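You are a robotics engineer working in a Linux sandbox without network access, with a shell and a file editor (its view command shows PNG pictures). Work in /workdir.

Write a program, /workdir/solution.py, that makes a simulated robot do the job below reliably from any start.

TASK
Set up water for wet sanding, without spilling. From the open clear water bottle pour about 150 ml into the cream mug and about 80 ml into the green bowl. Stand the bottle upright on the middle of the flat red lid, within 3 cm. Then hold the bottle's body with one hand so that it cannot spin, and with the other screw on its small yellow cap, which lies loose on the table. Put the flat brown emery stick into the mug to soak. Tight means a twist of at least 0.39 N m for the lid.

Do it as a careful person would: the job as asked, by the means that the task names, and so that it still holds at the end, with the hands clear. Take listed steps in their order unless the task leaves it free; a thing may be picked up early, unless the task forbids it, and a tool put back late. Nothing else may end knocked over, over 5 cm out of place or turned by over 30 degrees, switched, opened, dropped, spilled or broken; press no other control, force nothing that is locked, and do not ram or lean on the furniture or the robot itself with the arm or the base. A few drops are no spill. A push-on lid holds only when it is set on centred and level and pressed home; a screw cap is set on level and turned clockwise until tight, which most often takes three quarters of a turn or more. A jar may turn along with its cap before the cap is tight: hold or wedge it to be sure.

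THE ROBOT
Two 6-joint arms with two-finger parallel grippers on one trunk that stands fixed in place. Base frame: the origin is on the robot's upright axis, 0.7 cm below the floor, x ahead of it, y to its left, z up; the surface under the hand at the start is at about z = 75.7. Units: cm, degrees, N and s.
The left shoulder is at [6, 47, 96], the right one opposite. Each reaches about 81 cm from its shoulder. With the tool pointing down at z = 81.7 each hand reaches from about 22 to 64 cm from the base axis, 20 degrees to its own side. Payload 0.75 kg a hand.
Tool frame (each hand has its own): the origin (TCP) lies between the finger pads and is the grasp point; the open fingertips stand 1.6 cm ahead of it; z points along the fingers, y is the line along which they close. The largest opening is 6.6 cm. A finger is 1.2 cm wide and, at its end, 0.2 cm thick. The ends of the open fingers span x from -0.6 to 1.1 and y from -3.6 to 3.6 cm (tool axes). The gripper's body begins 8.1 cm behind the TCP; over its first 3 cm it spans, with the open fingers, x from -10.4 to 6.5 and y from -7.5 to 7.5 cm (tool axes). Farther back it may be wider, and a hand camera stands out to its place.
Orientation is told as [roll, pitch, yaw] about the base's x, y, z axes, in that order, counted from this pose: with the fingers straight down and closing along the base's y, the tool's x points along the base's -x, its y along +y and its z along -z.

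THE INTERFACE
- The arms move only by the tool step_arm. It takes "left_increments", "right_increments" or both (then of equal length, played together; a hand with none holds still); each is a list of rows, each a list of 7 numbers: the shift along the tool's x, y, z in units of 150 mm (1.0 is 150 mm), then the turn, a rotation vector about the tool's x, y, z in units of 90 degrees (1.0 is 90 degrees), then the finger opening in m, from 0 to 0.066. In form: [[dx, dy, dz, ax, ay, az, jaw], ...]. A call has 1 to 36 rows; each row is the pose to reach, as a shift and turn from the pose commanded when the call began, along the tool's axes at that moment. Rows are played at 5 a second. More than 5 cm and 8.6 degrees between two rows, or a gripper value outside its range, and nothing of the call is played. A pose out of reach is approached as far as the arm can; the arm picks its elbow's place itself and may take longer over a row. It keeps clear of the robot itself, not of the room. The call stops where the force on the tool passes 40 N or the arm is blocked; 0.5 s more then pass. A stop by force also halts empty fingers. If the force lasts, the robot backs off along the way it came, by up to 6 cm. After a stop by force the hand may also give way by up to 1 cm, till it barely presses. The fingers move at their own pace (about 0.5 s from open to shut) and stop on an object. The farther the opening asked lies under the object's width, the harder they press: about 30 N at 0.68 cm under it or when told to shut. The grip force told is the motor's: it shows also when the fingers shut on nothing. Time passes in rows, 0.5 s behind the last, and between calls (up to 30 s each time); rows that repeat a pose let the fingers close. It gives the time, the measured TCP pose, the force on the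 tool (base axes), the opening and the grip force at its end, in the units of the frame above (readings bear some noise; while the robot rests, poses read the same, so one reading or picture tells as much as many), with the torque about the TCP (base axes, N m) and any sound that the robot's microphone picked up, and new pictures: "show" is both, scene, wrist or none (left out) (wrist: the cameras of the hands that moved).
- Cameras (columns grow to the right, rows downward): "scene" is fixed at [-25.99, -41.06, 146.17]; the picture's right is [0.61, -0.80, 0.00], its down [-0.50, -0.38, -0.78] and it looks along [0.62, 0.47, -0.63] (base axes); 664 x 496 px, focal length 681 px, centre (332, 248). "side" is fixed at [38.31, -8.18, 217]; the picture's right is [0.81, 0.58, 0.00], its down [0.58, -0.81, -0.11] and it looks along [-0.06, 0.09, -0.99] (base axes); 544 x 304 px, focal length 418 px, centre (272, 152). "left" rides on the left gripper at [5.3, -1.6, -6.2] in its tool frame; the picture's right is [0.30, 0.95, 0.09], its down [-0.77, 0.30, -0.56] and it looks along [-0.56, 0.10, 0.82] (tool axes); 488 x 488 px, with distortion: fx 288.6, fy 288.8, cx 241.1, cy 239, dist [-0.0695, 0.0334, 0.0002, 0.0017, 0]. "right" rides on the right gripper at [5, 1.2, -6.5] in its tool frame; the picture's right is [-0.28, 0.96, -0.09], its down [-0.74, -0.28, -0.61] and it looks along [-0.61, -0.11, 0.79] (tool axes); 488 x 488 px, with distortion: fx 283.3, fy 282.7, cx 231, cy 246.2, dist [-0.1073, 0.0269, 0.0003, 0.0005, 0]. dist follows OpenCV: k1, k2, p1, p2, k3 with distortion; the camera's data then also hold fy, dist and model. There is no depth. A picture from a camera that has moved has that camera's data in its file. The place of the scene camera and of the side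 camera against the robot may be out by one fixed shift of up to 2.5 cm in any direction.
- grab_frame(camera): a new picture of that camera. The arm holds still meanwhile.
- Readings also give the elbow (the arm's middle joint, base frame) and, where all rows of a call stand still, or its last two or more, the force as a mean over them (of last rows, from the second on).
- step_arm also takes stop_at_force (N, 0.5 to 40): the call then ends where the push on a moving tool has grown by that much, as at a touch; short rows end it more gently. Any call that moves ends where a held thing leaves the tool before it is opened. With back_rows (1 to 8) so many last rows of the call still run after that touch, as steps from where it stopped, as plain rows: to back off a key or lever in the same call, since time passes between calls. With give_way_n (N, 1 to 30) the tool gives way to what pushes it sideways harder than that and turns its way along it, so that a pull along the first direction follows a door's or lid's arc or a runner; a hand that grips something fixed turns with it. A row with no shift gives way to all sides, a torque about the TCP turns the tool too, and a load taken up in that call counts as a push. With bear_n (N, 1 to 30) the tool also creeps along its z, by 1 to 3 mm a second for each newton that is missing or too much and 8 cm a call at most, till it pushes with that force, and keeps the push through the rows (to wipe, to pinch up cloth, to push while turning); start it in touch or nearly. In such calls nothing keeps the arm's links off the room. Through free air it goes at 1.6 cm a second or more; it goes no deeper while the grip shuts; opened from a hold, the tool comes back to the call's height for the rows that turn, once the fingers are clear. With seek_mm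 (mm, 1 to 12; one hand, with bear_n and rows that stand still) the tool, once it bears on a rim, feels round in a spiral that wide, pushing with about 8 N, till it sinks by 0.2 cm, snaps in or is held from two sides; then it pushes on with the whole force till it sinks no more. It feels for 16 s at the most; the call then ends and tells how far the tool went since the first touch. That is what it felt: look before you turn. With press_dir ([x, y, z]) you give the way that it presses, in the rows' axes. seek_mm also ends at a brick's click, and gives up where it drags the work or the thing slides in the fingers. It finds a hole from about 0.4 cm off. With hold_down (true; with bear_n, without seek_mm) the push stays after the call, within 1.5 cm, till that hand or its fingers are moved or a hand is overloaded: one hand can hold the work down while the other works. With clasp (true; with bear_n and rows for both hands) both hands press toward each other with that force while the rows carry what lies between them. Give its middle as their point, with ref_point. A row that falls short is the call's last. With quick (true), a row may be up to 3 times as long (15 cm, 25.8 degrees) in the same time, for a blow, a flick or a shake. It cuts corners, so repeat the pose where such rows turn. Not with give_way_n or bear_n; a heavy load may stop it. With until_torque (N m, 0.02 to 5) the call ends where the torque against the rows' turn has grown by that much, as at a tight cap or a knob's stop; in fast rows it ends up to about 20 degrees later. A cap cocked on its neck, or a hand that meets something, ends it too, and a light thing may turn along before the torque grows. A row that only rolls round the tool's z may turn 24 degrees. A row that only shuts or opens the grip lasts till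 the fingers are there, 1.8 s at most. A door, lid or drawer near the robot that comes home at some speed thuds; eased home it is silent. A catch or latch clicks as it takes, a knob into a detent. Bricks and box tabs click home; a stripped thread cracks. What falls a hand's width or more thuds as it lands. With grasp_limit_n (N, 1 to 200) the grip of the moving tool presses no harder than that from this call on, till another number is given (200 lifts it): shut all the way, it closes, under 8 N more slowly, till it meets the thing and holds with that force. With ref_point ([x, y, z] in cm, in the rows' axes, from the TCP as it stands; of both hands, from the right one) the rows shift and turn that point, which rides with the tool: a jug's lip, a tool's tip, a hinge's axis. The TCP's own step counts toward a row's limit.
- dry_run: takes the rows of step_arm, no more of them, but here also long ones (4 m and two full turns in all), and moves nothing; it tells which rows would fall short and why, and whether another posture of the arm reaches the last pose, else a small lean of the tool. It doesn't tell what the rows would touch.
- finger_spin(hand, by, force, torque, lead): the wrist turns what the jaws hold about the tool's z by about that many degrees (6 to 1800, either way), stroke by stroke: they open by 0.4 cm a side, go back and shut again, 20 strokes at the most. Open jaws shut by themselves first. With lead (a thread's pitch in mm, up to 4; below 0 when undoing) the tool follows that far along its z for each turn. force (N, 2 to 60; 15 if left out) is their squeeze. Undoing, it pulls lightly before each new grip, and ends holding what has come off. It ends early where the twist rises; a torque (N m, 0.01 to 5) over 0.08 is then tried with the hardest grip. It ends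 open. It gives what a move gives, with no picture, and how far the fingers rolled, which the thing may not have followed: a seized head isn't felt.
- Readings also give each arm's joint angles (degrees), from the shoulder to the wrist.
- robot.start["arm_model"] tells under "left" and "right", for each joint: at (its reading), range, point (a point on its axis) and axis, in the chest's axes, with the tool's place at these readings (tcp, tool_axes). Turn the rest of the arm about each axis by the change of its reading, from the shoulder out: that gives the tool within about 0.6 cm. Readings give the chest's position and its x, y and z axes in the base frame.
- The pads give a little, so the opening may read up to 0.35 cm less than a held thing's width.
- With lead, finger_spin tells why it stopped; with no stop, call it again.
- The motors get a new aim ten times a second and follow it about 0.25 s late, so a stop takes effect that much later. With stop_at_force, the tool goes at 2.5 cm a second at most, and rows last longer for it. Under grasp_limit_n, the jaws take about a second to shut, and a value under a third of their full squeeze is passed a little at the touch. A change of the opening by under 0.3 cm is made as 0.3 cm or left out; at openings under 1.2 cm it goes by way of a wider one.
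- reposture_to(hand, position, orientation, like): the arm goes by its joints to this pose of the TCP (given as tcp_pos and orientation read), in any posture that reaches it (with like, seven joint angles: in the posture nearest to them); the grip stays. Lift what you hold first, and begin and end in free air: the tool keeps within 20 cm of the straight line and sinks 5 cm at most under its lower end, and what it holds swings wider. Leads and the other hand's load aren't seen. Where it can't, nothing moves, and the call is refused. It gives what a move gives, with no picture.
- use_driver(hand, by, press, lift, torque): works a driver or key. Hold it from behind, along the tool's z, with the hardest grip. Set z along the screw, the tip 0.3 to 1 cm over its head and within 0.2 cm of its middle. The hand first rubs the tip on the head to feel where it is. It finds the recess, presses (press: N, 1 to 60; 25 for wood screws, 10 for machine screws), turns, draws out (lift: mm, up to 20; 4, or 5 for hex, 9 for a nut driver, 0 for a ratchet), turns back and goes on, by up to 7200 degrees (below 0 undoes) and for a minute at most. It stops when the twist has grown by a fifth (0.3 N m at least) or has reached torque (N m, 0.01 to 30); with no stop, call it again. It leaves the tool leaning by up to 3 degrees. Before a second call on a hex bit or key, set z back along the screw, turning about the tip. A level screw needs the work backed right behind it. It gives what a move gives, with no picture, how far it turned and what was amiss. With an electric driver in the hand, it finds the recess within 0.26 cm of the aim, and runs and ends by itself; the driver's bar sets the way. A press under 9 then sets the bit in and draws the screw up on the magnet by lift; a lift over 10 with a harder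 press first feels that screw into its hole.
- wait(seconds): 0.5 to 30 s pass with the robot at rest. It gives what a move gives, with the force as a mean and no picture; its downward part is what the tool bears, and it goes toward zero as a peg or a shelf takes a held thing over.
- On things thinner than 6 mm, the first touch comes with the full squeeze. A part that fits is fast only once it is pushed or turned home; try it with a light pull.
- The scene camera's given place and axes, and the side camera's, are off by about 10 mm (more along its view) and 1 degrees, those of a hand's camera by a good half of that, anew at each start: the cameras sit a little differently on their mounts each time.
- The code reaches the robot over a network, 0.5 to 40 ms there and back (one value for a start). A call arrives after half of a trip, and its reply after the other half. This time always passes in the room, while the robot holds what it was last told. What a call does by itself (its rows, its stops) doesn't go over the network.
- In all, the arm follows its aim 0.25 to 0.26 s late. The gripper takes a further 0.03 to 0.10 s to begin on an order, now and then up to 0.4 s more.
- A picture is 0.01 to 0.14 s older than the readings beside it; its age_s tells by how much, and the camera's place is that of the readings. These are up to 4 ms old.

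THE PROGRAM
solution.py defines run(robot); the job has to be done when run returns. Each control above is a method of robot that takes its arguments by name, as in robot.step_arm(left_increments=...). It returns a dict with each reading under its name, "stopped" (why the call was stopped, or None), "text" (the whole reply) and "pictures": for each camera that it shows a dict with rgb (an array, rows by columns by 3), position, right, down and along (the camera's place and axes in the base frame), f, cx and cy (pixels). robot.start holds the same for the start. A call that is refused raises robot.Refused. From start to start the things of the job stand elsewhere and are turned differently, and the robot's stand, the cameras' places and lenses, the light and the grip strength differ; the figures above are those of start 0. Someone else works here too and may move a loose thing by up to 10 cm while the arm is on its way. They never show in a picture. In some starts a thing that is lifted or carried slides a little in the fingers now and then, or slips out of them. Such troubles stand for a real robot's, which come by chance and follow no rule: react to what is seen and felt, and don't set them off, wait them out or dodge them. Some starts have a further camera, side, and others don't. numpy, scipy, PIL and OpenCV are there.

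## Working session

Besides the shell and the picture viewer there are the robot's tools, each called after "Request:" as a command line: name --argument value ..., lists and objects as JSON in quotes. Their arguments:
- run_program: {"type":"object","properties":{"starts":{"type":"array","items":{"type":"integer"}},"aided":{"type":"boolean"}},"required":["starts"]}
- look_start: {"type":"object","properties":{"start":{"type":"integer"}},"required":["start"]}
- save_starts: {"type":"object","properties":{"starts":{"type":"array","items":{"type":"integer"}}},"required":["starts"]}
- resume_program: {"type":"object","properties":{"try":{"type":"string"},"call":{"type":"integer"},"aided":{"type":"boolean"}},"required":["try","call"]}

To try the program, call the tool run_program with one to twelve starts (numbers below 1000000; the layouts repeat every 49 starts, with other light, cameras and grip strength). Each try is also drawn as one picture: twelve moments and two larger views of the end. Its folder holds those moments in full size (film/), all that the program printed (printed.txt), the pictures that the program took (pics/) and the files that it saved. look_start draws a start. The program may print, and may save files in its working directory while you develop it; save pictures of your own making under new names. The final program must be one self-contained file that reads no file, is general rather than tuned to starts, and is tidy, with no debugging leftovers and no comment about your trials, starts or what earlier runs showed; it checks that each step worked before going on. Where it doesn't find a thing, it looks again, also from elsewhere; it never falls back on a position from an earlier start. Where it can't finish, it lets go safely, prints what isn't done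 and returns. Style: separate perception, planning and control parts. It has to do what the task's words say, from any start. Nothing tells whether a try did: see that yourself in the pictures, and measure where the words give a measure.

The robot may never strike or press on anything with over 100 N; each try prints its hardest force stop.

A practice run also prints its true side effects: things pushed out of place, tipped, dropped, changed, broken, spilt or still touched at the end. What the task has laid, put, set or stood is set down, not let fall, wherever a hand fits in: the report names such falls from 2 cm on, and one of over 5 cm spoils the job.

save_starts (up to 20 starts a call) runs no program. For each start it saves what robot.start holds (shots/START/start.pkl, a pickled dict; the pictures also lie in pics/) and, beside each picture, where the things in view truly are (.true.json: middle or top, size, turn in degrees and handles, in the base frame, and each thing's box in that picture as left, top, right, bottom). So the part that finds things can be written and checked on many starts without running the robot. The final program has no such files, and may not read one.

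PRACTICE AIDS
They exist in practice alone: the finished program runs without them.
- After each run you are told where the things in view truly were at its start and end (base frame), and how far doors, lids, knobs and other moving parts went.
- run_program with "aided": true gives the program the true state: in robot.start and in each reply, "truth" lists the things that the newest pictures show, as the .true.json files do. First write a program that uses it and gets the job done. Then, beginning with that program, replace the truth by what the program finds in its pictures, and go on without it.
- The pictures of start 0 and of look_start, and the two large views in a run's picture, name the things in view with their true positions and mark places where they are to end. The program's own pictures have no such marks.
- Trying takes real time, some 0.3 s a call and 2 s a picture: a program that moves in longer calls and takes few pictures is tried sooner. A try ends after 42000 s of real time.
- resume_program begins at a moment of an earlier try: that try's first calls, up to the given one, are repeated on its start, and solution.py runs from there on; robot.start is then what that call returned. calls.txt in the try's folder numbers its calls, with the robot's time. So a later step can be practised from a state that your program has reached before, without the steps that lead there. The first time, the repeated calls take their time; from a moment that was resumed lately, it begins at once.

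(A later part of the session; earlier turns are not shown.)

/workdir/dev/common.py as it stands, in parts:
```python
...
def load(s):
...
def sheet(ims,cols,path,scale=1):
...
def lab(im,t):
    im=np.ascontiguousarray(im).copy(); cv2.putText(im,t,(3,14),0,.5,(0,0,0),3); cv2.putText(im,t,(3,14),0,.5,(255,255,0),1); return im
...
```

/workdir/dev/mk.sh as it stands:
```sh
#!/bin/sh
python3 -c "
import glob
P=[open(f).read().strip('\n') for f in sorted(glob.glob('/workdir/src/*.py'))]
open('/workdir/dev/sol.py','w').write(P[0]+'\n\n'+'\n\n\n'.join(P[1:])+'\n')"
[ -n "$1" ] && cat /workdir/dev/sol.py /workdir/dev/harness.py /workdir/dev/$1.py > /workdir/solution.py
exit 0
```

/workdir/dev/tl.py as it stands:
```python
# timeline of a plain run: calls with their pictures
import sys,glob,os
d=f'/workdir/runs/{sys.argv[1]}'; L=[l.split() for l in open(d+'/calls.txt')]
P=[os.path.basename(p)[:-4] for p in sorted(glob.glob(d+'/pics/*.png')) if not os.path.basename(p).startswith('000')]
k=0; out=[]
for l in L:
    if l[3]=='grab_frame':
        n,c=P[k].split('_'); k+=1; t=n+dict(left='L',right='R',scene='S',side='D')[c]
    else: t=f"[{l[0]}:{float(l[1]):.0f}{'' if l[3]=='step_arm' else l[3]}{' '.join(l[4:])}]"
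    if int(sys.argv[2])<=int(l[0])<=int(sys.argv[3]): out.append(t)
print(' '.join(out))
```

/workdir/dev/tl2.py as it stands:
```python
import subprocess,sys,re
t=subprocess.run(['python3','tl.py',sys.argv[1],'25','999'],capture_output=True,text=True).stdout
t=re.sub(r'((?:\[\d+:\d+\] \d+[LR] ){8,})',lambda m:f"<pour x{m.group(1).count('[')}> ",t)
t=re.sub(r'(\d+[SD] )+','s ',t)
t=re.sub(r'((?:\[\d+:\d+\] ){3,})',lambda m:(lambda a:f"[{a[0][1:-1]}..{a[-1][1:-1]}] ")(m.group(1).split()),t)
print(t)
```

View /tmp/a.png

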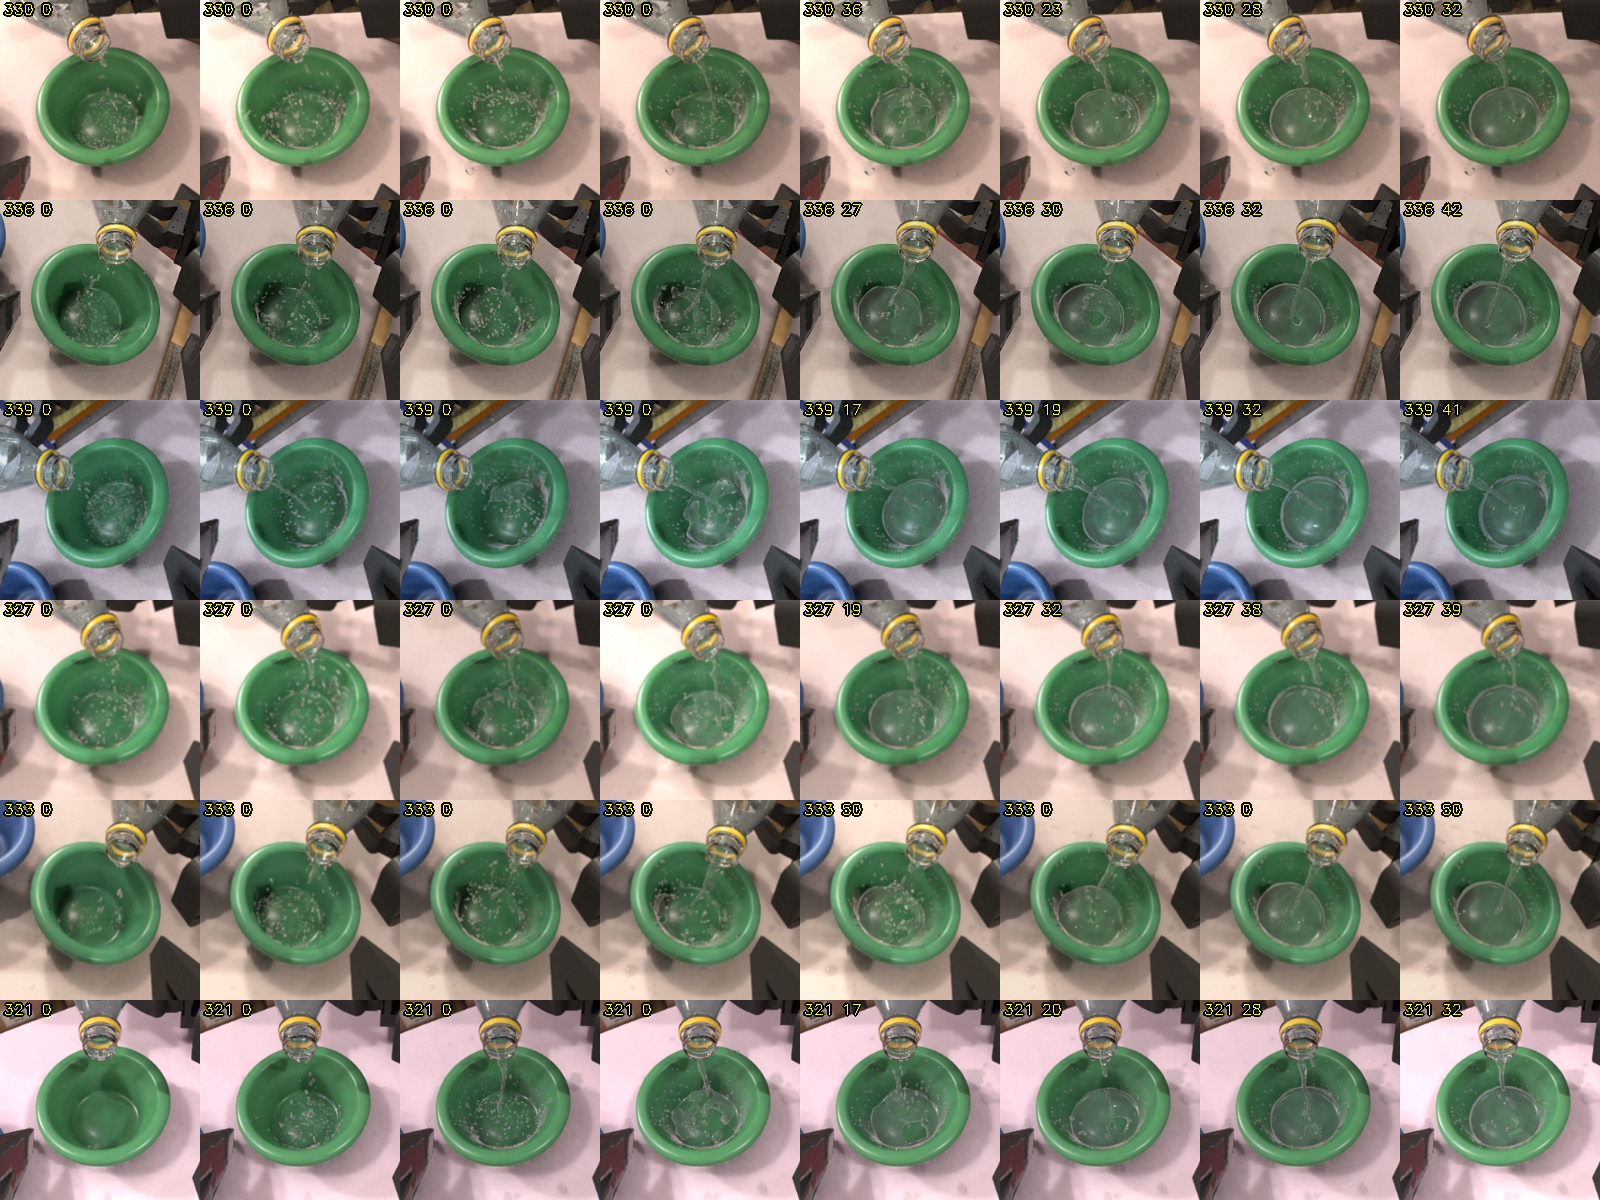

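Request:
run_program --starts '[465,458,460,451,479,453,441,442,443,444,445,446]'

```text
start 465: the program ran to its end; ended at 605 s after 418 calls; force stops 0; side effects: none; picture: runs/036_start465/film.png
truly, at the start (base frame, cm): water bottle middle [41.7, 13.2, 84.8], turned 76.0 degrees; mug middle [29.5, 31.0, 78.9], turned 16.0 degrees; bowl middle [45.0, -13.6, 76.4], turned 81.0 degrees; lid middle [27.9, -3.6, 76.0], turned 94.0 degrees; emery stick middle [32.7, -22.3, 74.7], turned 4.0 degrees; lid middle [28.9, 7.9, 74.8], turned 113.0 degrees; springless cord lock middle [49.7, 27.1, 74.7], turned 65.0 degrees; cord lock button middle [50.2, 28.1, 74.7], slid to -0.0 (shut 0.0, open 0.4); cord lock button middle [51.6, 23.5, 74.7], slid to -0.0 (shut 0.0, open 0.4); blocked cord lock middle [52.4, 22.7, 74.7], turned -137.0 degrees; cord lock button middle [53.0, 20.8, 74.7], slid to -0.0 (shut 0.0, open 0.4); blocked cord lock middle [53.4, 17.3, 74.7], turned 150.0 degrees; cord lock middle [54.0, 20.2, 74.7], turned -122.0 degrees; cord lock button middle [52.0, 13.1, 74.7], slid to -0.0 (shut 0.0, open 0.4); cord lock middle [52.9, 13.9, 74.7], turned 41.0 degrees; cord lock button middle [55.7, 24.5, 74.7], slid to -0.0 (shut 0.0, open 0.4)
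truly, at the end (base frame, cm): water bottle middle [27.8, -4.4, 87.1], turned 161.0 degrees; mug middle [29.5, 31.0, 78.9], turned 16.0 degrees; bowl middle [45.0, -13.6, 76.4], turned 81.0 degrees; lid middle [28.3, -3.6, 76.0], turned 94.0 degrees; emery stick middle [28.1, 32.1, 81.8], turned -102.0 degrees
truly, parts that move: cord lock button slides from 0 (shut) to 4 (open) mm: -0 at the start, -0 to -0 on the way, -0 at the end
Done: about 153 ml in the mug and 85 ml in the bowl.

start 458: the program ran to its end; ended at 819 s after 553 calls; force stops 0; side effects: none; picture: runs/036_start458/film.png
truly, at the start (base frame, cm): water bottle middle [47.9, 8.9, 85.7], turned -11.0 degrees; mug middle [43.0, 30.5, 79.8], turned 22.0 degrees; bowl middle [51.2, -8.1, 77.3], turned 102.0 degrees; lid middle [31.8, 0.1, 76.9], turned 93.0 degrees; emery stick middle [30.1, -17.2, 75.6], turned -154.0 degrees; lid middle [32.3, 12.1, 75.7], turned 114.0 degrees; springless cord lock middle [55.1, 29.4, 75.6], turned 62.0 degrees; cord lock button middle [55.6, 30.4, 75.6], slid to -0.0 (shut 0.0, open 0.4); cord lock button middle [56.8, 25.8, 75.6], slid to -0.0 (shut 0.0, open 0.4); blocked cord lock middle [57.5, 24.9, 75.6], turned -140.0 degrees; cord lock button middle [58.0, 22.9, 75.6], slid to -0.0 (shut 0.0, open 0.4); cord lock middle [59.0, 22.3, 75.6], turned -125.0 degrees; blocked cord lock middle [58.2, 19.4, 75.6], turned 148.0 degrees; cord lock button middle [60.9, 26.5, 75.6], slid to -0.0 (shut 0.0, open 0.4); cord lock middle [57.6, 16.0, 75.6], turned 38.0 degrees; cord lock middle [61.4, 27.5, 75.6], turned -25.0 degrees
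truly, at the end (base frame, cm): water bottle middle [31.6, -1.4, 88.0], turned -111.0 degrees; mug middle [43.0, 30.5, 79.8], turned 22.0 degrees; bowl middle [51.2, -8.1, 77.3], turned 102.0 degrees; lid middle [32.0, 0.0, 76.9], turned 94.0 degrees; emery stick middle [41.2, 28.3, 82.7], turned 85.0 degrees
truly, parts that move: cord lock button slides from 0 (shut) to 4 (open) mm: -0 at the start, -0 to -0 on the way, -0 at the end
Done: about 161 ml in the mug and 76 ml in the bowl.

start 460: the program ran to its end; ended at 479 s after 353 calls; force stops 0; side effects: none; picture: runs/036_start460/film.png
truly, at the start (base frame, cm): water bottle middle [60.0, 28.5, 86.6], turned -120.0 degrees; mug middle [51.2, 39.3, 80.7], turned -33.0 degrees; bowl middle [63.2, 10.4, 78.2], turned 168.0 degrees; lid middle [45.5, 16.3, 77.8], turned 93.0 degrees; emery stick middle [38.7, -0.8, 76.4], turned -105.0 degrees; lid middle [46.7, 28.2, 76.6], turned 126.0 degrees
truly, at the end (base frame, cm): water bottle middle [45.5, 16.1, 88.9], turned -120.0 degrees; mug middle [51.2, 39.3, 80.7], turned -33.0 degrees; bowl middle [63.2, 10.4, 78.2], turned 168.0 degrees; lid middle [44.8, 16.5, 77.8], turned 94.0 degrees; emery stick middle [50.7, 41.4, 83.6], turned -131.0 degrees; lid middle [45.4, 16.1, 99.3], turned -147.0 degrees
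truly, parts that move: cord lock button slides from 0 (shut) to 4 (open) mm: -0 at the start, -0 to -0 on the way, -0 at the end
Done: about 155 ml in the mug and 85 ml in the bowl.

start 451: the program ran to its end; ended at 482 s after 369 calls; force stops 0; side effects: none; picture: runs/036_start451/film.png
truly, at the start (base frame, cm): water bottle middle [54.2, 37.5, 86.6], turned -57.0 degrees; mug middle [52.3, 49.2, 80.7], turned -139.0 degrees; bowl middle [63.8, 11.3, 78.2], turned 103.0 degrees; lid middle [44.2, 20.9, 77.8], turned 90.0 degrees; emery stick middle [43.6, 2.5, 76.5], turned 83.0 degrees; lid middle [44.4, 33.1, 76.6], turned 79.0 degrees
truly, at the end (base frame, cm): water bottle middle [43.9, 18.7, 88.9], turned -86.0 degrees; mug middle [52.3, 49.2, 80.7], turned -139.0 degrees; bowl middle [63.8, 11.3, 78.2], turned 103.0 degrees; lid middle [44.2, 20.9, 77.8], turned 90.0 degrees; emery stick middle [54.7, 49.2, 83.6], turned 134.0 degrees; lid middle [43.9, 18.7, 99.3], turned 139.0 degrees
truly, parts that move: cord lock button slides from 0 (shut) to 4 (open) mm: -0 at the start, -0 to -0 on the way, -0 at the end
Done: about 148 ml in the mug and 90 ml in the bowl.

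start 479: the program ran to its end; ended at 502 s after 379 calls; force stops 0; side effects: none; picture: runs/036_start479/film.png
truly, at the start (base frame, cm): water bottle middle [50.1, 28.0, 86.5], turned -165.0 degrees; mug middle [53.3, 42.9, 80.6], turned -113.0 degrees; bowl middle [57.7, 13.0, 78.1], turned 171.0 degrees; lid middle [37.4, 23.3, 77.7], turned 87.0 degrees; emery stick middle [45.8, 2.5, 76.4], turned -3.0 degrees; lid middle [39.5, 34.1, 76.5], turned 40.0 degrees
truly, at the end (base frame, cm): water bottle middle [38.1, 21.5, 88.9], turned -125.0 degrees; mug middle [53.3, 42.9, 80.6], turned -113.0 degrees; bowl middle [57.7, 13.0, 78.1], turned 171.0 degrees; lid middle [37.6, 23.3, 77.7], turned 87.0 degrees; emery stick middle [55.4, 43.8, 83.6], turned 139.0 degrees; lid middle [38.0, 21.5, 99.2], turned 132.0 degrees
truly, parts that move: cord lock button slides from 0 (shut) to 4 (open) mm: -0 at the start, -0 to -0 on the way, -0 at the end
Done: about 150 ml in the mug and 74 ml in the bowl.

start 453: the program ran to its end; ended at 562 s after 439 calls; force stops 0; side effects: none; picture: runs/036_start453/film.png
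truly, at the start (base frame, cm): water bottle middle [64.3, -58.0, 86.6], turned -139.0 degrees; mug middle [64.5, -48.1, 80.7], turned 136.0 degrees; bowl middle [57.7, -74.8, 78.2], turned -146.0 degrees; lid middle [48.3, -57.5, 77.8], turned 46.0 degrees; emery stick middle [44.1, -77.1, 76.4], turned 51.0 degrees
truly, at the end (base frame, cm): water bottle middle [48.4, -56.9, 88.9], turned 106.0 degrees; mug middle [64.5, -48.1, 80.7], turned 136.0 degrees; bowl middle [57.7, -74.8, 78.2], turned -146.0 degrees; lid middle [48.3, -57.5, 77.8], turned 46.0 degrees; emery stick middle [67.2, -50.2, 83.6], turned 143.0 degrees; lid middle [48.4, -56.9, 99.3], turned 64.0 degrees
truly, parts that move: cord lock button slides from 0 (shut) to 4 (open) mm: -0 at the start, -0 to -0 on the way, -0 at the end
Done: about 141 ml in the mug and 80 ml in the bowl.

start 441: the program ran to its end; ended at 535 s after 371 calls; force stops 0; side effects: none; picture: runs/036_start441/film.png
truly, at the start (base frame, cm): water bottle middle [39.0, -1.1, 86.4], turned -104.0 degrees; mug middle [36.8, 25.7, 80.5], turned 101.0 degrees; bowl middle [43.7, -20.9, 78.0], turned 14.0 degrees; lid middle [25.9, -11.3, 77.6], turned 84.0 degrees; emery stick middle [28.9, -26.6, 76.2], turned -163.0 degrees; lid middle [28.0, 0.2, 76.4], turned 97.0 degrees; bowl middle [59.6, -20.5, 78.0], turned 84.0 degrees; cord lock button middle [52.3, 2.0, 76.3], slid to -0.0 (shut 0.0, open 0.4); cord lock middle [53.2, 2.7, 76.3], turned 34.0 degrees; springless cord lock middle [51.7, 16.2, 76.3], turned 58.0 degrees; cord lock button middle [52.3, 17.1, 76.3], slid to -0.0 (shut 0.0, open 0.4); cord lock button middle [53.1, 12.4, 76.3], slid to -0.0 (shut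 0.0, open 0.4); cord lock button middle [59.0, -2.4, 76.3], slid to -0.0 (shut 0.0, open 0.4); cord lock middle [62.3, -10.4, 76.3], turned 176.0 degrees; blocked cord lock middle [53.8, 11.5, 76.3], turned -144.0 degrees; cord lock button middle [54.2, 9.5, 76.3], slid to -0.0 (shut 0.0, open 0.4)
truly, at the end (base frame, cm): water bottle middle [25.5, -11.4, 88.7], turned -31.0 degrees; mug middle [36.8, 25.7, 80.5], turned 101.0 degrees; bowl middle [43.7, -20.9, 78.0], turned 14.0 degrees; lid middle [25.9, -11.2, 77.6], turned 84.0 degrees; emery stick middle [36.2, 22.5, 83.3], turned 54.0 degrees; lid middle [25.5, -11.4, 99.0], turned -121.0 degrees
truly, parts that move: cord lock button slides from 0 (shut) to 4 (open) mm: -0 at the start, -0 to -0 on the way, -0 at the end
Done: about 149 ml in the mug and 90 ml in the bowl.

start 442: the program ran to its end; ended at 561 s after 370 calls; force stops 1, the hardest at 45 N; side effects: none; picture: runs/036_start442/film.png
truly, at the start (base frame, cm): water bottle middle [40.0, 5.5, 84.9], turned -105.0 degrees; mug middle [23.7, 19.5, 79.0], turned 159.0 degrees; bowl middle [45.5, -18.0, 76.5], turned 23.0 degrees; lid middle [27.9, -5.9, 76.1], turned 97.0 degrees; emery stick middle [27.9, -26.4, 74.7], turned 9.0 degrees; lid middle [27.6, 6.4, 74.9], turned 84.0 degrees; cord lock button middle [51.0, 11.7, 74.8], slid to -0.0 (shut 0.0, open 0.4); cord lock middle [51.9, 12.5, 74.8], turned 43.0 degrees; blocked cord lock middle [52.3, 15.9, 74.8], turned 152.0 degrees; cord lock button middle [50.3, 22.1, 74.8], slid to -0.0 (shut 0.0, open 0.4); springless cord lock middle [48.3, 25.5, 74.8], turned 67.0 degrees; cord lock button middle [51.8, 19.4, 74.8], slid to -0.0 (shut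 0.0, open 0.4); blocked cord lock middle [51.1, 21.3, 74.8], turned -135.0 degrees; cord lock middle [52.8, 18.8, 74.8], turned -120.0 degrees; cord lock button middle [55.1, 15.2, 74.8], slid to -0.0 (shut 0.0, open 0.4)
truly, at the end (base frame, cm): water bottle middle [28.0, -6.7, 87.1], turned -37.0 degrees; mug middle [23.7, 19.5, 79.0], turned 159.0 degrees; bowl middle [45.5, -18.0, 76.5], turned 23.0 degrees; lid middle [28.0, -5.8, 76.0], turned 97.0 degrees; emery stick middle [24.3, 17.6, 81.8], turned 47.0 degrees; lid middle [28.0, -6.7, 97.5], turned -135.0 degrees
truly, parts that move: cord lock button slides from 0 (shut) to 4 (open) mm: -0 at the start, -0 to -0 on the way, -0 at the end
Done: about 145 ml in the mug and 85 ml in the bowl.

start 443: the program ran to its end; ended at 544 s after 385 calls; force stops 0; side effects: none; picture: runs/036_start443/film.png
truly, at the start (base frame, cm): water bottle middle [41.4, -6.9, 85.9], turned -98.0 degrees; mug middle [44.8, 19.9, 80.0], turned -76.0 degrees; bowl middle [51.8, -24.5, 77.5], turned -71.0 degrees; lid middle [30.3, -6.6, 77.1], turned 92.0 degrees; emery stick middle [32.2, -22.9, 75.7], turned -138.0 degrees; lid middle [30.8, 5.6, 75.9], turned 55.0 degrees; cord lock button middle [54.4, 10.5, 75.8], slid to -0.0 (shut 0.0, open 0.4); cord lock middle [55.2, 11.3, 75.8], turned 43.0 degrees; blocked cord lock middle [55.6, 14.7, 75.8], turned 152.0 degrees; blocked cord lock middle [54.5, 20.1, 75.8], turned -135.0 degrees; bowl middle [65.0, -10.7, 77.5], turned 92.0 degrees; cord lock middle [56.1, 17.6, 75.8], turned -120.0 degrees; cord lock middle [59.5, 14.1, 75.8], turned -86.0 degrees
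truly, at the end (base frame, cm): water bottle middle [29.9, -6.5, 88.2], turned -30.0 degrees; mug middle [44.8, 19.9, 80.0], turned -76.0 degrees; bowl middle [51.8, -24.5, 77.5], turned -71.0 degrees; lid middle [29.3, -6.4, 77.1], turned 95.0 degrees; emery stick middle [43.1, 20.6, 82.8], turned 39.0 degrees; lid middle [29.7, -6.5, 98.6], turned 163.0 degrees
truly, parts that move: cord lock button slides from 0 (shut) to 4 (open) mm: -0 at the start, -0 to -0 on the way, -0 at the end
Done: about 153 ml in the mug and 85 ml in the bowl.

start 444: the program ran to its end; ended at 536 s after 383 calls; force stops 0; side effects: none; picture: runs/036_start444/film.png
truly, at the start (base frame, cm): water bottle middle [39.6, -4.2, 86.3], turned 47.0 degrees; mug middle [37.6, 9.5, 80.4], turned -134.0 degrees; bowl middle [48.0, -19.3, 77.9], turned -89.0 degrees; lid middle [27.2, -5.7, 77.5], turned 93.0 degrees; emery stick middle [31.0, -22.7, 76.2], turned -5.0 degrees; lid middle [27.1, 6.7, 76.3], turned 119.0 degrees; cord lock button middle [49.5, 12.5, 76.2], slid to -0.0 (shut 0.0, open 0.4); cord lock middle [50.3, 13.3, 76.2], turned 45.0 degrees; blocked cord lock middle [50.6, 16.7, 76.2], turned 154.0 degrees; cord lock button middle [48.4, 22.9, 76.2], slid to -0.0 (shut 0.0, open 0.4); springless cord lock middle [46.3, 26.3, 76.2], turned 69.0 degrees; cord lock button middle [50.0, 20.2, 76.2], slid to -0.0 (shut 0.0, open 0.4); blocked cord lock middle [49.3, 22.1, 76.2], turned -133.0 degrees; cord lock button middle [51.1, 17.7, 76.2], slid to -0.0 (shut 0.0, open 0.4); cord lock middle [51.0, 19.7, 76.2], turned -118.0 degrees; cord lock button middle [53.5, 16.2, 76.2], slid to -0.0 (shut 0.0, open 0.4)
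truly, at the end (base frame, cm): water bottle middle [27.2, -5.7, 88.7], turned 95.0 degrees; mug middle [37.6, 9.5, 80.4], turned -134.0 degrees; bowl middle [48.0, -19.3, 77.9], turned -89.0 degrees; lid middle [27.8, -5.4, 77.5], turned 93.0 degrees; emery stick middle [38.9, 12.3, 83.3], turned -92.0 degrees
truly, parts that move: cord lock button slides from 0 (shut) to 4 (open) mm: -0 at the start, -0 to -0 on the way, -0 at the end
Done: about 158 ml in the mug and 82 ml in the bowl.

start 445: the program ran to its end; ended at 636 s after 425 calls; force stops 0; side effects: none; picture: runs/036_start445/film.png
truly, at the start (base frame, cm): water bottle middle [42.3, 2.0, 86.3], turned -45.0 degrees; mug middle [33.8, 29.3, 80.4], turned -116.0 degrees; bowl middle [50.4, -13.6, 77.9], turned -102.0 degrees; lid middle [30.6, -2.0, 77.5], turned 103.0 degrees; emery stick middle [36.5, -20.4, 76.2], turned -57.0 degrees; lid middle [31.3, 9.8, 76.3], turned 129.0 degrees; springless cord lock middle [49.6, 30.5, 76.2], turned 71.0 degrees; cord lock button middle [51.8, 27.2, 76.2], slid to -0.0 (shut 0.0, open 0.4); blocked cord lock middle [52.7, 26.4, 76.2], turned -131.0 degrees; cord lock button middle [53.5, 24.6, 76.2], slid to -0.0 (shut 0.0, open 0.4); blocked cord lock middle [54.2, 21.1, 76.2], turned 156.0 degrees; cord lock button middle [53.2, 16.8, 76.2], slid to -0.0 (shut 0.0, open 0.4); cord lock middle [54.5, 24.1, 76.2], turned -116.0 degrees; cord lock button middle [54.6, 22.1, 76.2], slid to -0.0 (shut 0.0, open 0.4); cord lock middle [54.0, 17.7, 76.2], turned 47.0 degrees; cord lock middle [56.1, 29.6, 76.2], turned -17.0 degrees
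truly, at the end (base frame, cm): water bottle middle [30.1, -2.8, 88.6], turned -42.0 degrees; mug middle [33.8, 29.3, 80.4], turned -116.0 degrees; bowl middle [50.4, -13.6, 77.9], turned -102.0 degrees; lid middle [30.2, -2.1, 77.5], turned 104.0 degrees; emery stick middle [33.6, 29.6, 83.3], turned 58.0 degrees; lid middle [30.1, -2.8, 99.0], turned -129.0 degrees
truly, parts that move: cord lock button slides from 0 (shut) to 4 (open) mm: -0 at the start, -0 to -0 on the way, -0 at the end
Done: about 148 ml in the mug and 80 ml in the bowl.

start 446: the program ran to its end; ended at 514 s after 375 calls; force stops 5, the hardest at 47 N; side effects: none; picture: runs/036_start446/film.png
truly, at the start (base frame, cm): water bottle middle [49.6, -5.5, 86.1], turned 141.0 degrees; mug middle [46.9, 24.0, 80.2], turned 145.0 degrees; bowl middle [56.5, -20.4, 77.7], turned -97.0 degrees; lid middle [38.2, -10.7, 77.3], turned 97.0 degrees; emery stick middle [30.5, -21.4, 75.9], turned 95.0 degrees; lid middle [38.3, 0.3, 76.1], turned 102.0 degrees
truly, at the end (base frame, cm): water bottle middle [37.9, -10.7, 88.4], turned 137.0 degrees; mug middle [46.9, 24.0, 80.2], turned 145.0 degrees; bowl middle [56.5, -20.4, 77.7], turned -97.0 degrees; lid middle [38.2, -10.7, 77.3], turned 96.0 degrees; emery stick middle [30.8, -21.4, 75.9], turned 97.0 degrees; lid middle [37.9, -10.7, 98.7], turned -127.0 degrees
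truly, parts that move: cord lock button slides from 0 (shut) to 4 (open) mm: -0 at the start, -0 to -0 on the way, -0 at the end
Not done: put the stick into the mug (stopped in row 4 (right hand): the force on the tool passed its limit at 47 N (the readings are from after the stop); the commanded pose is now the measured one).
```

```bash
cd /workdir/dev; for s in 446 442 458; do python3 tl2.py 036_start$s; done; grep -v -e 'step_arm$' -e 'grab_frame$' ../runs/036_start446/calls.txt | head -20; tail -3 ../runs/036_start446/calls.txt
```

```text
[25:73] s [28:86] 039L s [32:89] 043L [34:91..39:109] 053L s [43:116] 058R s [47:118] [48:119] 063R 064R 065R 066R 067R [54:122] <pour x35> [125:158] [126:160wait] 147R 148R 149R [130:168..138:201] 162R s [142:204] 166R [144:206..151:225] 177R s [155:232] 181L s [159:235] [160:236] 186L 187L 188L 189L 190L [166:239] <pour x22> [211:263] [212:265wait] 240L 241L 242L [216:270] [217:275] 246R s [221:280] 250L s [225:284..231:298] 261R s [235:304..237:314] 267L s [241:316] 271L [243:318..247:332] 278L s [251:339] [252:342] 283L 284R [255:343] [256:346] 287L 288R [259:348..261:351] 293L 294R [264:356..266:361] 298L s [270:364] 302L [272:365..277:378] 309R s [281:380] 313R [283:382..319:442] 354L s [323:448..325:456] 360R s [329:459] 364R [331:460..335:467] 370R s [339:470] 374R [341:471..345:478] 380R s [349:481] 384R [351:482..355:489] 390R s [359:492] 394R [361:494..365:500] 400R s [369:503] 404R [371:505..374:509] [375:514]

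[25:78] s [28:94] 040L s [32:97] 044L [34:98..40:114] 054L s [44:119] 058R s [48:122] [49:123] 063R 064R 065R 066R 067R [55:125] <pour x31> [118:158] [119:160wait] 138R 139R 140R [123:169..131:196] 153R s [135:200] 157R [137:201..141:215] 164R s [145:222] 168L s [149:225] [150:226] 173L 174L 175L 176L 177L [156:229] <pour x23> [203:254] [204:257wait] 229L 230L 231L [208:262] [209:268] 235R s [213:273] 239L s [217:277..226:296] 253R s [230:300..233:311] 260L s [237:314] 264L [239:316..244:332] 272L s [248:340] [249:342] 277L 278R [252:344] [253:347] 281L 282R [256:349] [257:352] 286L 287R [260:353..262:357] 291L 292R [265:362..267:368] 296L s [271:371] 300L [273:372..277:386] 306R s [281:388] 310R [283:390..316:446] 347L s [320:451..322:458] 353R s [326:461] 357R [328:462..340:502] 372R s [344:505] 376R [346:506..351:525] 383R s [355:530] 387L s [359:534..365:547] 397R [367:552] [368:556] 400R [370:561]

s [27:94] 039L s [31:97] 043L [33:98..37:114] 051L s [41:121] 056R s [45:124] [46:125] 061R 062R 063R 064R 065R [52:127] <pour x47> [147:175] [148:178wait] 170R 171R 172R [152:187..161:221] 187R s [165:224] 191R [167:225..171:240] 198R s [175:247] 202L s [179:253] [180:254] 207R s [184:259] 211L s [188:262] [189:263] 216L 217L 218L 219L 220L [195:267] <pour x25> [246:294] [247:296wait] 276L 277L 278L [251:301] [252:306] 282R s [256:310] 286L s [260:315..266:328] 297R s [270:334..272:342] 303L s [276:345] 307L [278:346..282:359] 313L s [286:365] [287:368] 318L 319R [290:370] [291:372] 322L 323R [294:374..296:377] 327L 328R [299:383..301:389] 333L s [305:391] 337L [307:393..314:411] 347R s [318:413] [319:416] 352R s [323:419] 356R s [327:421] 360R [329:423..375:506] 411L s [379:507] [380:511] 416R s [384:515] [385:516] 421L s [389:519] 425L [391:521..397:534] 433R s [401:536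] 437R [403:538..464:644] 503L s [468:648..470:654] 509R s [474:657] 513R [476:658..480:669] 519R s [484:674] 523L s [488:678..494:692] 533R s [498:694] [499:700] 538R s [503:703] 542R [505:705..521:752] 561L s [525:755] 565L [527:757..534:774] 574L s [538:781] 578R s [542:788..548:804] 588L [550:810] [551:815] 591L [553:819]

126 160.2 s wait
212 265.1 s wait
373 508.2 s step_arm
374 509.4 s step_arm
375 514.1 s step_arm
```

View /workdir/runs/036_start446/film.png

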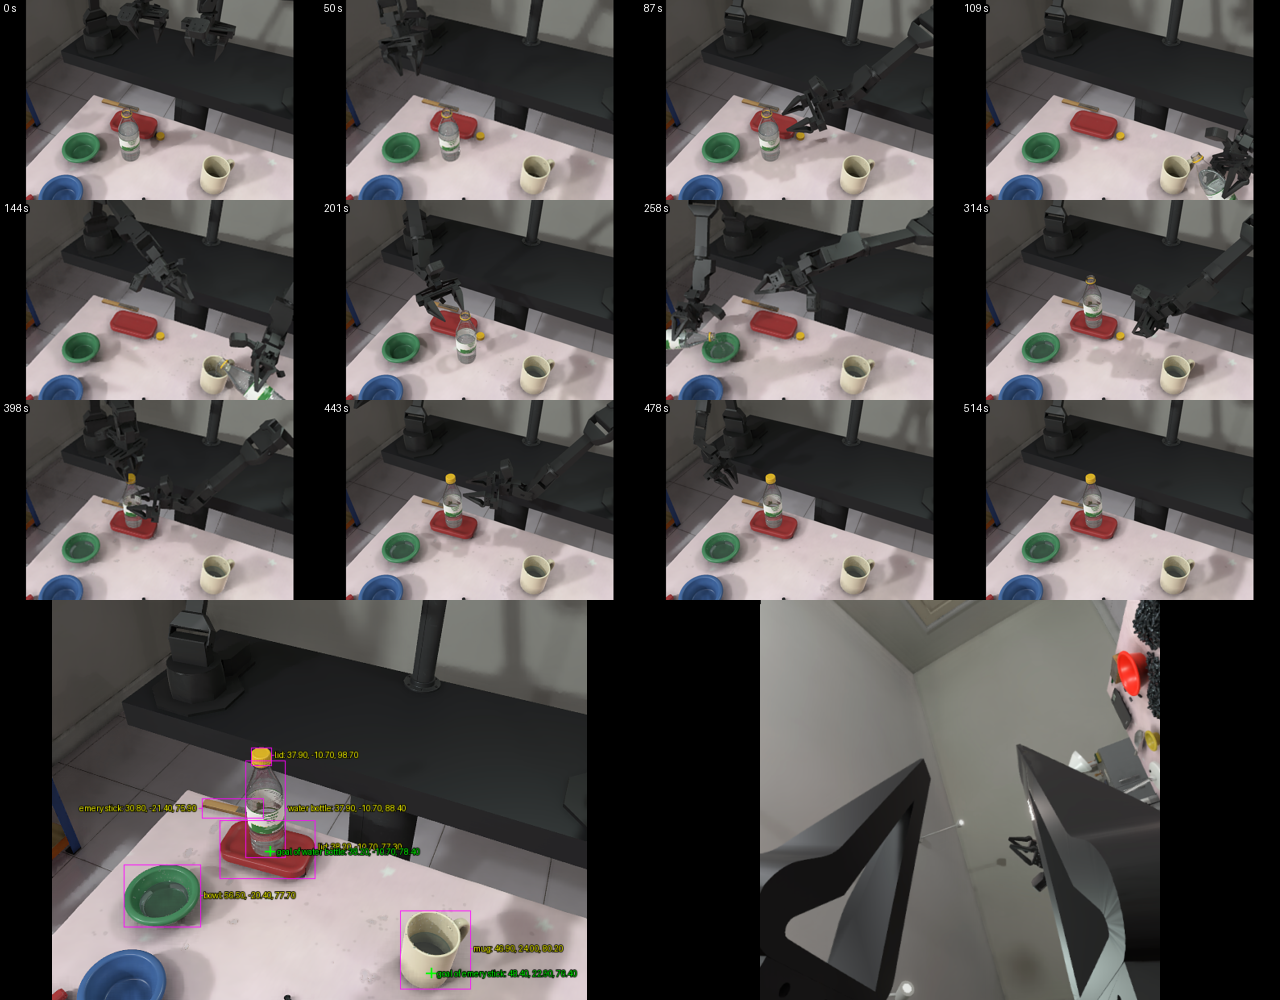

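```bash
cd /workdir/dev; python3 tl.py 036_start446 322 376; python3 tl.py 036_start442 209 345; python3 - <<'EOF'
from common import *
d='/workdir/runs/036_start446/pics/'
N=('360_right','364_right','370_right','374_right','384_right','404_right')
ims=[lab(cv2.imread(d+n+'.png')[:,:,::-1],n) for n in N]
for n in N: j=json.load(open(d+n+'.json')); print(n,j['position'],j['along'])
sheet(ims,3,'/tmp/a.png',0.9)
EOF
```

```text
356D [323:448] [324:449] [325:456] 360R 361S 362D [329:459] 364R [331:460] [332:463] [333:464] [334:465] [335:467] 370R 371S 372D [339:470] 374R [341:471] [342:473] [343:475] [344:476] [345:478] 380R 381S 382D [349:481] 384R [351:482] [352:485] [353:486] [354:487] [355:489] 390R 391S 392D [359:492] 394R [361:494] [362:496] [363:497] [364:498] [365:500] 400R 401S 402D [369:503] 404R [371:505] [372:507] [373:508] [374:509] [375:514]
[209:268] 235R 236S 237D [213:273] 239L 240S 241D [217:277] [218:279] [219:281] [220:283] [221:284] [222:285] [223:288] [224:290] [225:294] [226:296] 253R 254S 255D [230:300] [231:302] [232:307] [233:311] 260L 261S 262D [237:314] 264L [239:316] [240:318] [241:320] [242:323] [243:328] [244:332] 272L 273S 274D [248:340] [249:342] 277L 278R [252:344] [253:347] 281L 282R [256:349] [257:352] 286L 287R [260:353] [261:355] [262:357] 291L 292R [265:362] [266:363] [267:368] 296L 297S 298D [271:371] 300L [273:372] [274:376] [275:378] [276:380] [277:386] 306R 307S 308D [281:388] 310R [283:390] [284:391] [285:394] [286:396] [287:397] [288:398] [289:400] [290:402] [291:404] [292:405] [293:407] [294:409] [295:410] [296:412] [297:413] [298:415] [299:417] [300:419] [301:420] [302:422] [303:423] [304:424] [305:425] [306:427] [307:429] [308:430] [309:431] [310:432] [311:434] [312:435] [313:439] [314:441] [315:444] [316:446] 347L 348S 349D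 [320:451] [321:452] [322:458] 353R 354S 355D [326:461] 357R [328:462] [329:464] [330:467] [331:469] [332:475] [333:482] [334:488] [335:490] [336:492] [337:493] [338:495] [339:497] [340:502] 372R 373S 374D [344:505] 376R
360_right [32.36, -40.95, 86.79] [0.0258, 0.95, -0.311]
364_right [31.79, -37.16, 81.61] [0.017, 0.9496, -0.3129]
370_right [32.49, -40.31, 86.65] [0.0233, 0.9518, -0.3058]
374_right [31.99, -36.97, 81.67] [0.0219, 0.9524, -0.3042]
384_right [31.88, -37.01, 81.62] [0.0217, 0.9535, -0.3007]
404_right [31.89, -36.99, 81.62] [0.0161, 0.9515, -0.3071]
```

View /tmp/a.png

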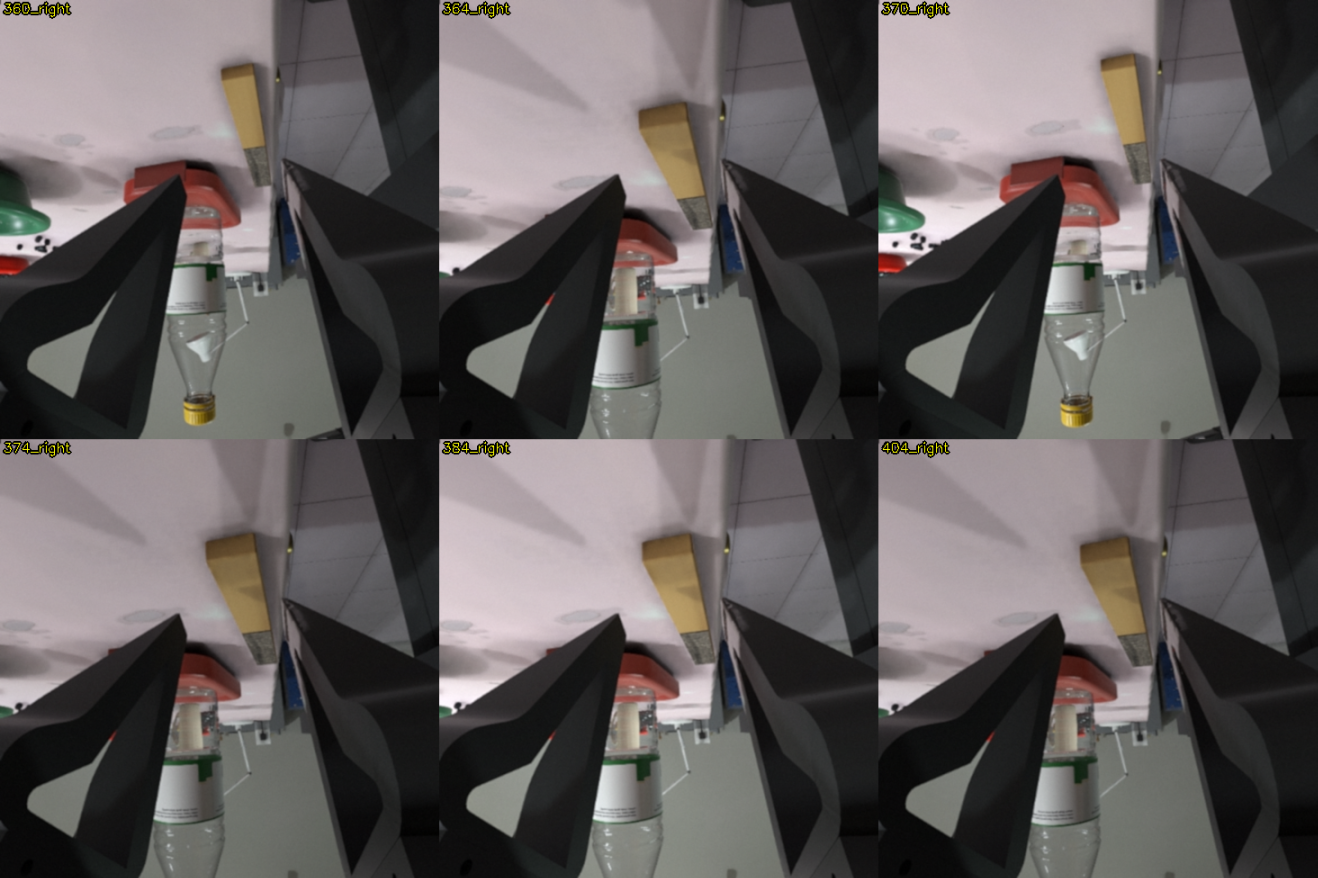

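```bash
cd /workdir/dev; echo "" > none.py; sh mk.sh none; df -h /workdir /tmp | cat; du -sh ../runs
```

```text
Filesystem      Size  Used Avail Use% Mounted on
/dev/vda        252G   17G   65G  20% /
/dev/vda        252G   17G   65G  20% /
13G	../runs
```

Request:
run_program --starts '[446,458,442]' --aided true

```text
start 446: the program ran to its end; ended at 524 s after 386 calls; force stops 5, the hardest at 49 N; side effects: none; picture: runs/037_start446/film.png
truly, at the start (base frame, cm): water bottle middle [49.6, -5.5, 86.1], turned 141.0 degrees; mug middle [46.9, 24.0, 80.2], turned 145.0 degrees; bowl middle [56.5, -20.4, 77.7], turned -97.0 degrees; lid middle [38.2, -10.7, 77.3], turned 97.0 degrees; emery stick middle [30.5, -21.4, 75.9], turned 95.0 degrees; lid middle [38.3, 0.3, 76.1], turned 102.0 degrees
truly, at the end (base frame, cm): water bottle middle [38.0, -10.6, 88.4], turned 138.0 degrees; mug middle [46.9, 24.0, 80.2], turned 145.0 degrees; bowl middle [56.5, -20.4, 77.7], turned -97.0 degrees; lid middle [38.2, -10.7, 77.3], turned 96.0 degrees; emery stick middle [30.7, -21.4, 75.9], turned 97.0 degrees; lid middle [38.0, -10.6, 98.7], turned -128.0 degrees
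truly, parts that move: cord lock button slides from 0 (shut) to 4 (open) mm: -0 at the start, -0 to -0 on the way, -0 at the end
                                                                                                                                                                                                                                                                                                                                                                                                                                                                                                                                                                                                                                                                                                                                                                                                                                                                                                                                                                                                                                                                                                                                                                                                                                                                                                                                                                                                                                                                                                                                                                                                                                                                                                                                                                                                                                                                                                                                                                                                                                                                                                                                                                                                       ["344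 soak_stick()d('stopped in row 3 (right hand): the force on the too", "355 soak_stick()d('stopped in row 4 (right hand): the force on the too", "366 soak_stick()d('stopped in row 4 (right hand): the force on the too", "376 soak_stick()d('stopped in row 3 (right hand): the force on the too", "385 soak_stick()d('stopped in row 4 (right hand): the force on the too"] [144, 79]

start 458: the program ran to its end; ended at 641 s after 442 calls; force stops 0; side effects: none; picture: runs/037_start458/film.png
truly, at the start (base frame, cm): water bottle middle [47.9, 8.9, 85.7], turned -11.0 degrees; mug middle [43.0, 30.5, 79.8], turned 22.0 degrees; bowl middle [51.2, -8.1, 77.3], turned 102.0 degrees; lid middle [31.8, 0.1, 76.9], turned 93.0 degrees; emery stick middle [30.1, -17.2, 75.6], turned -154.0 degrees; lid middle [32.3, 12.1, 75.7], turned 114.0 degrees; springless cord lock middle [55.1, 29.4, 75.6], turned 62.0 degrees; cord lock button middle [55.6, 30.4, 75.6], slid to -0.0 (shut 0.0, open 0.4); cord lock button middle [56.8, 25.8, 75.6], slid to -0.0 (shut 0.0, open 0.4); blocked cord lock middle [57.5, 24.9, 75.6], turned -140.0 degrees; cord lock button middle [58.0, 22.9, 75.6], slid to -0.0 (shut 0.0, open 0.4); cord lock middle [59.0, 22.3, 75.6], turned -125.0 degrees; blocked cord lock middle [58.2, 19.4, 75.6], turned 148.0 degrees; cord lock button middle [60.9, 26.5, 75.6], slid to -0.0 (shut 0.0, open 0.4); cord lock middle [57.6, 16.0, 75.6], turned 38.0 degrees; cord lock middle [61.4, 27.5, 75.6], turned -25.0 degrees
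truly, at the end (base frame, cm): water bottle middle [31.5, -1.8, 88.0], turned -101.0 degrees; mug middle [43.0, 30.5, 79.8], turned 22.0 degrees; bowl middle [51.2, -8.1, 77.3], turned 102.0 degrees; lid middle [31.8, 0.1, 76.9], turned 93.0 degrees; emery stick middle [41.4, 31.4, 82.7], turned -91.0 degrees; lid middle [31.5, -1.8, 98.4], turned -114.0 degrees
truly, parts that move: cord lock button slides from 0 (shut) to 4 (open) mm: -0 at the start, -0 to -0 on the way, -0 at the end
                                                                                                                                                                                                                                                                                                                                                                                                                                                                                                                                                                                                                                                                                                                                                                                                                                                                                                                                                                                                                                                                                                                                                                                                                                                                                                                                                                                                                                                                                                                                                                                                                                                                                                                                                                                                                                                                                                                                                                            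                                                                                                                                                                                                                                                                                                                                                                                                                                                                                                                                            ['263 stand_bottle()("the bottle stands off the lid\'s middle")'] [145, 80]

start 442: the program ran to its end; ended at 519 s after 362 calls; force stops 0; side effects: none; picture: runs/037_start442/film.png
truly, at the start (base frame, cm): water bottle middle [40.0, 5.5, 84.9], turned -105.0 degrees; mug middle [23.7, 19.5, 79.0], turned 159.0 degrees; bowl middle [45.5, -18.0, 76.5], turned 23.0 degrees; lid middle [27.9, -5.9, 76.1], turned 97.0 degrees; emery stick middle [27.9, -26.4, 74.7], turned 9.0 degrees; lid middle [27.6, 6.4, 74.9], turned 84.0 degrees; cord lock button middle [51.0, 11.7, 74.8], slid to -0.0 (shut 0.0, open 0.4); cord lock middle [51.9, 12.5, 74.8], turned 43.0 degrees; blocked cord lock middle [52.3, 15.9, 74.8], turned 152.0 degrees; cord lock button middle [50.3, 22.1, 74.8], slid to -0.0 (shut 0.0, open 0.4); springless cord lock middle [48.3, 25.5, 74.8], turned 67.0 degrees; cord lock button middle [51.8, 19.4, 74.8], slid to -0.0 (shut 0.0, open 0.4); blocked cord lock middle [51.1, 21.3, 74.8], turned -135.0 degrees; cord lock middle [52.8, 18.8, 74.8], turned -120.0 degrees; cord lock button middle [55.1, 15.2, 74.8], slid to -0.0 (shut 0.0, open 0.4)
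truly, at the end (base frame, cm): water bottle middle [28.4, -6.8, 87.1], turned -42.0 degrees; mug middle [23.7, 19.5, 79.0], turned 159.0 degrees; bowl middle [45.5, -18.0, 76.5], turned 23.0 degrees; lid middle [27.9, -5.8, 76.0], turned 97.0 degrees; emery stick middle [25.5, 20.4, 81.9], turned -96.0 degrees; lid middle [28.4, -6.8, 97.5], turned -139.0 degrees
truly, parts that move: cord lock button slides from 0 (shut) to 4 (open) mm: -0 at the start, -0 to -0 on the way, -0 at the end
                                                                                                                                                                                                                                                                                                                                                                                                                                                                                                                                                                                                                                                                                                                                                                                                                                                                                                                                                                                                                                                                                                                                                                                                                                                                                                                                                                                                                                                                                                                                                                                                                                                                                                                                                                                                                                                                                                                                                                           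                                                                                                                                                                                                                                                                                                                                                                                                                                                                                                                                                                                                            [] [156, 88]
```

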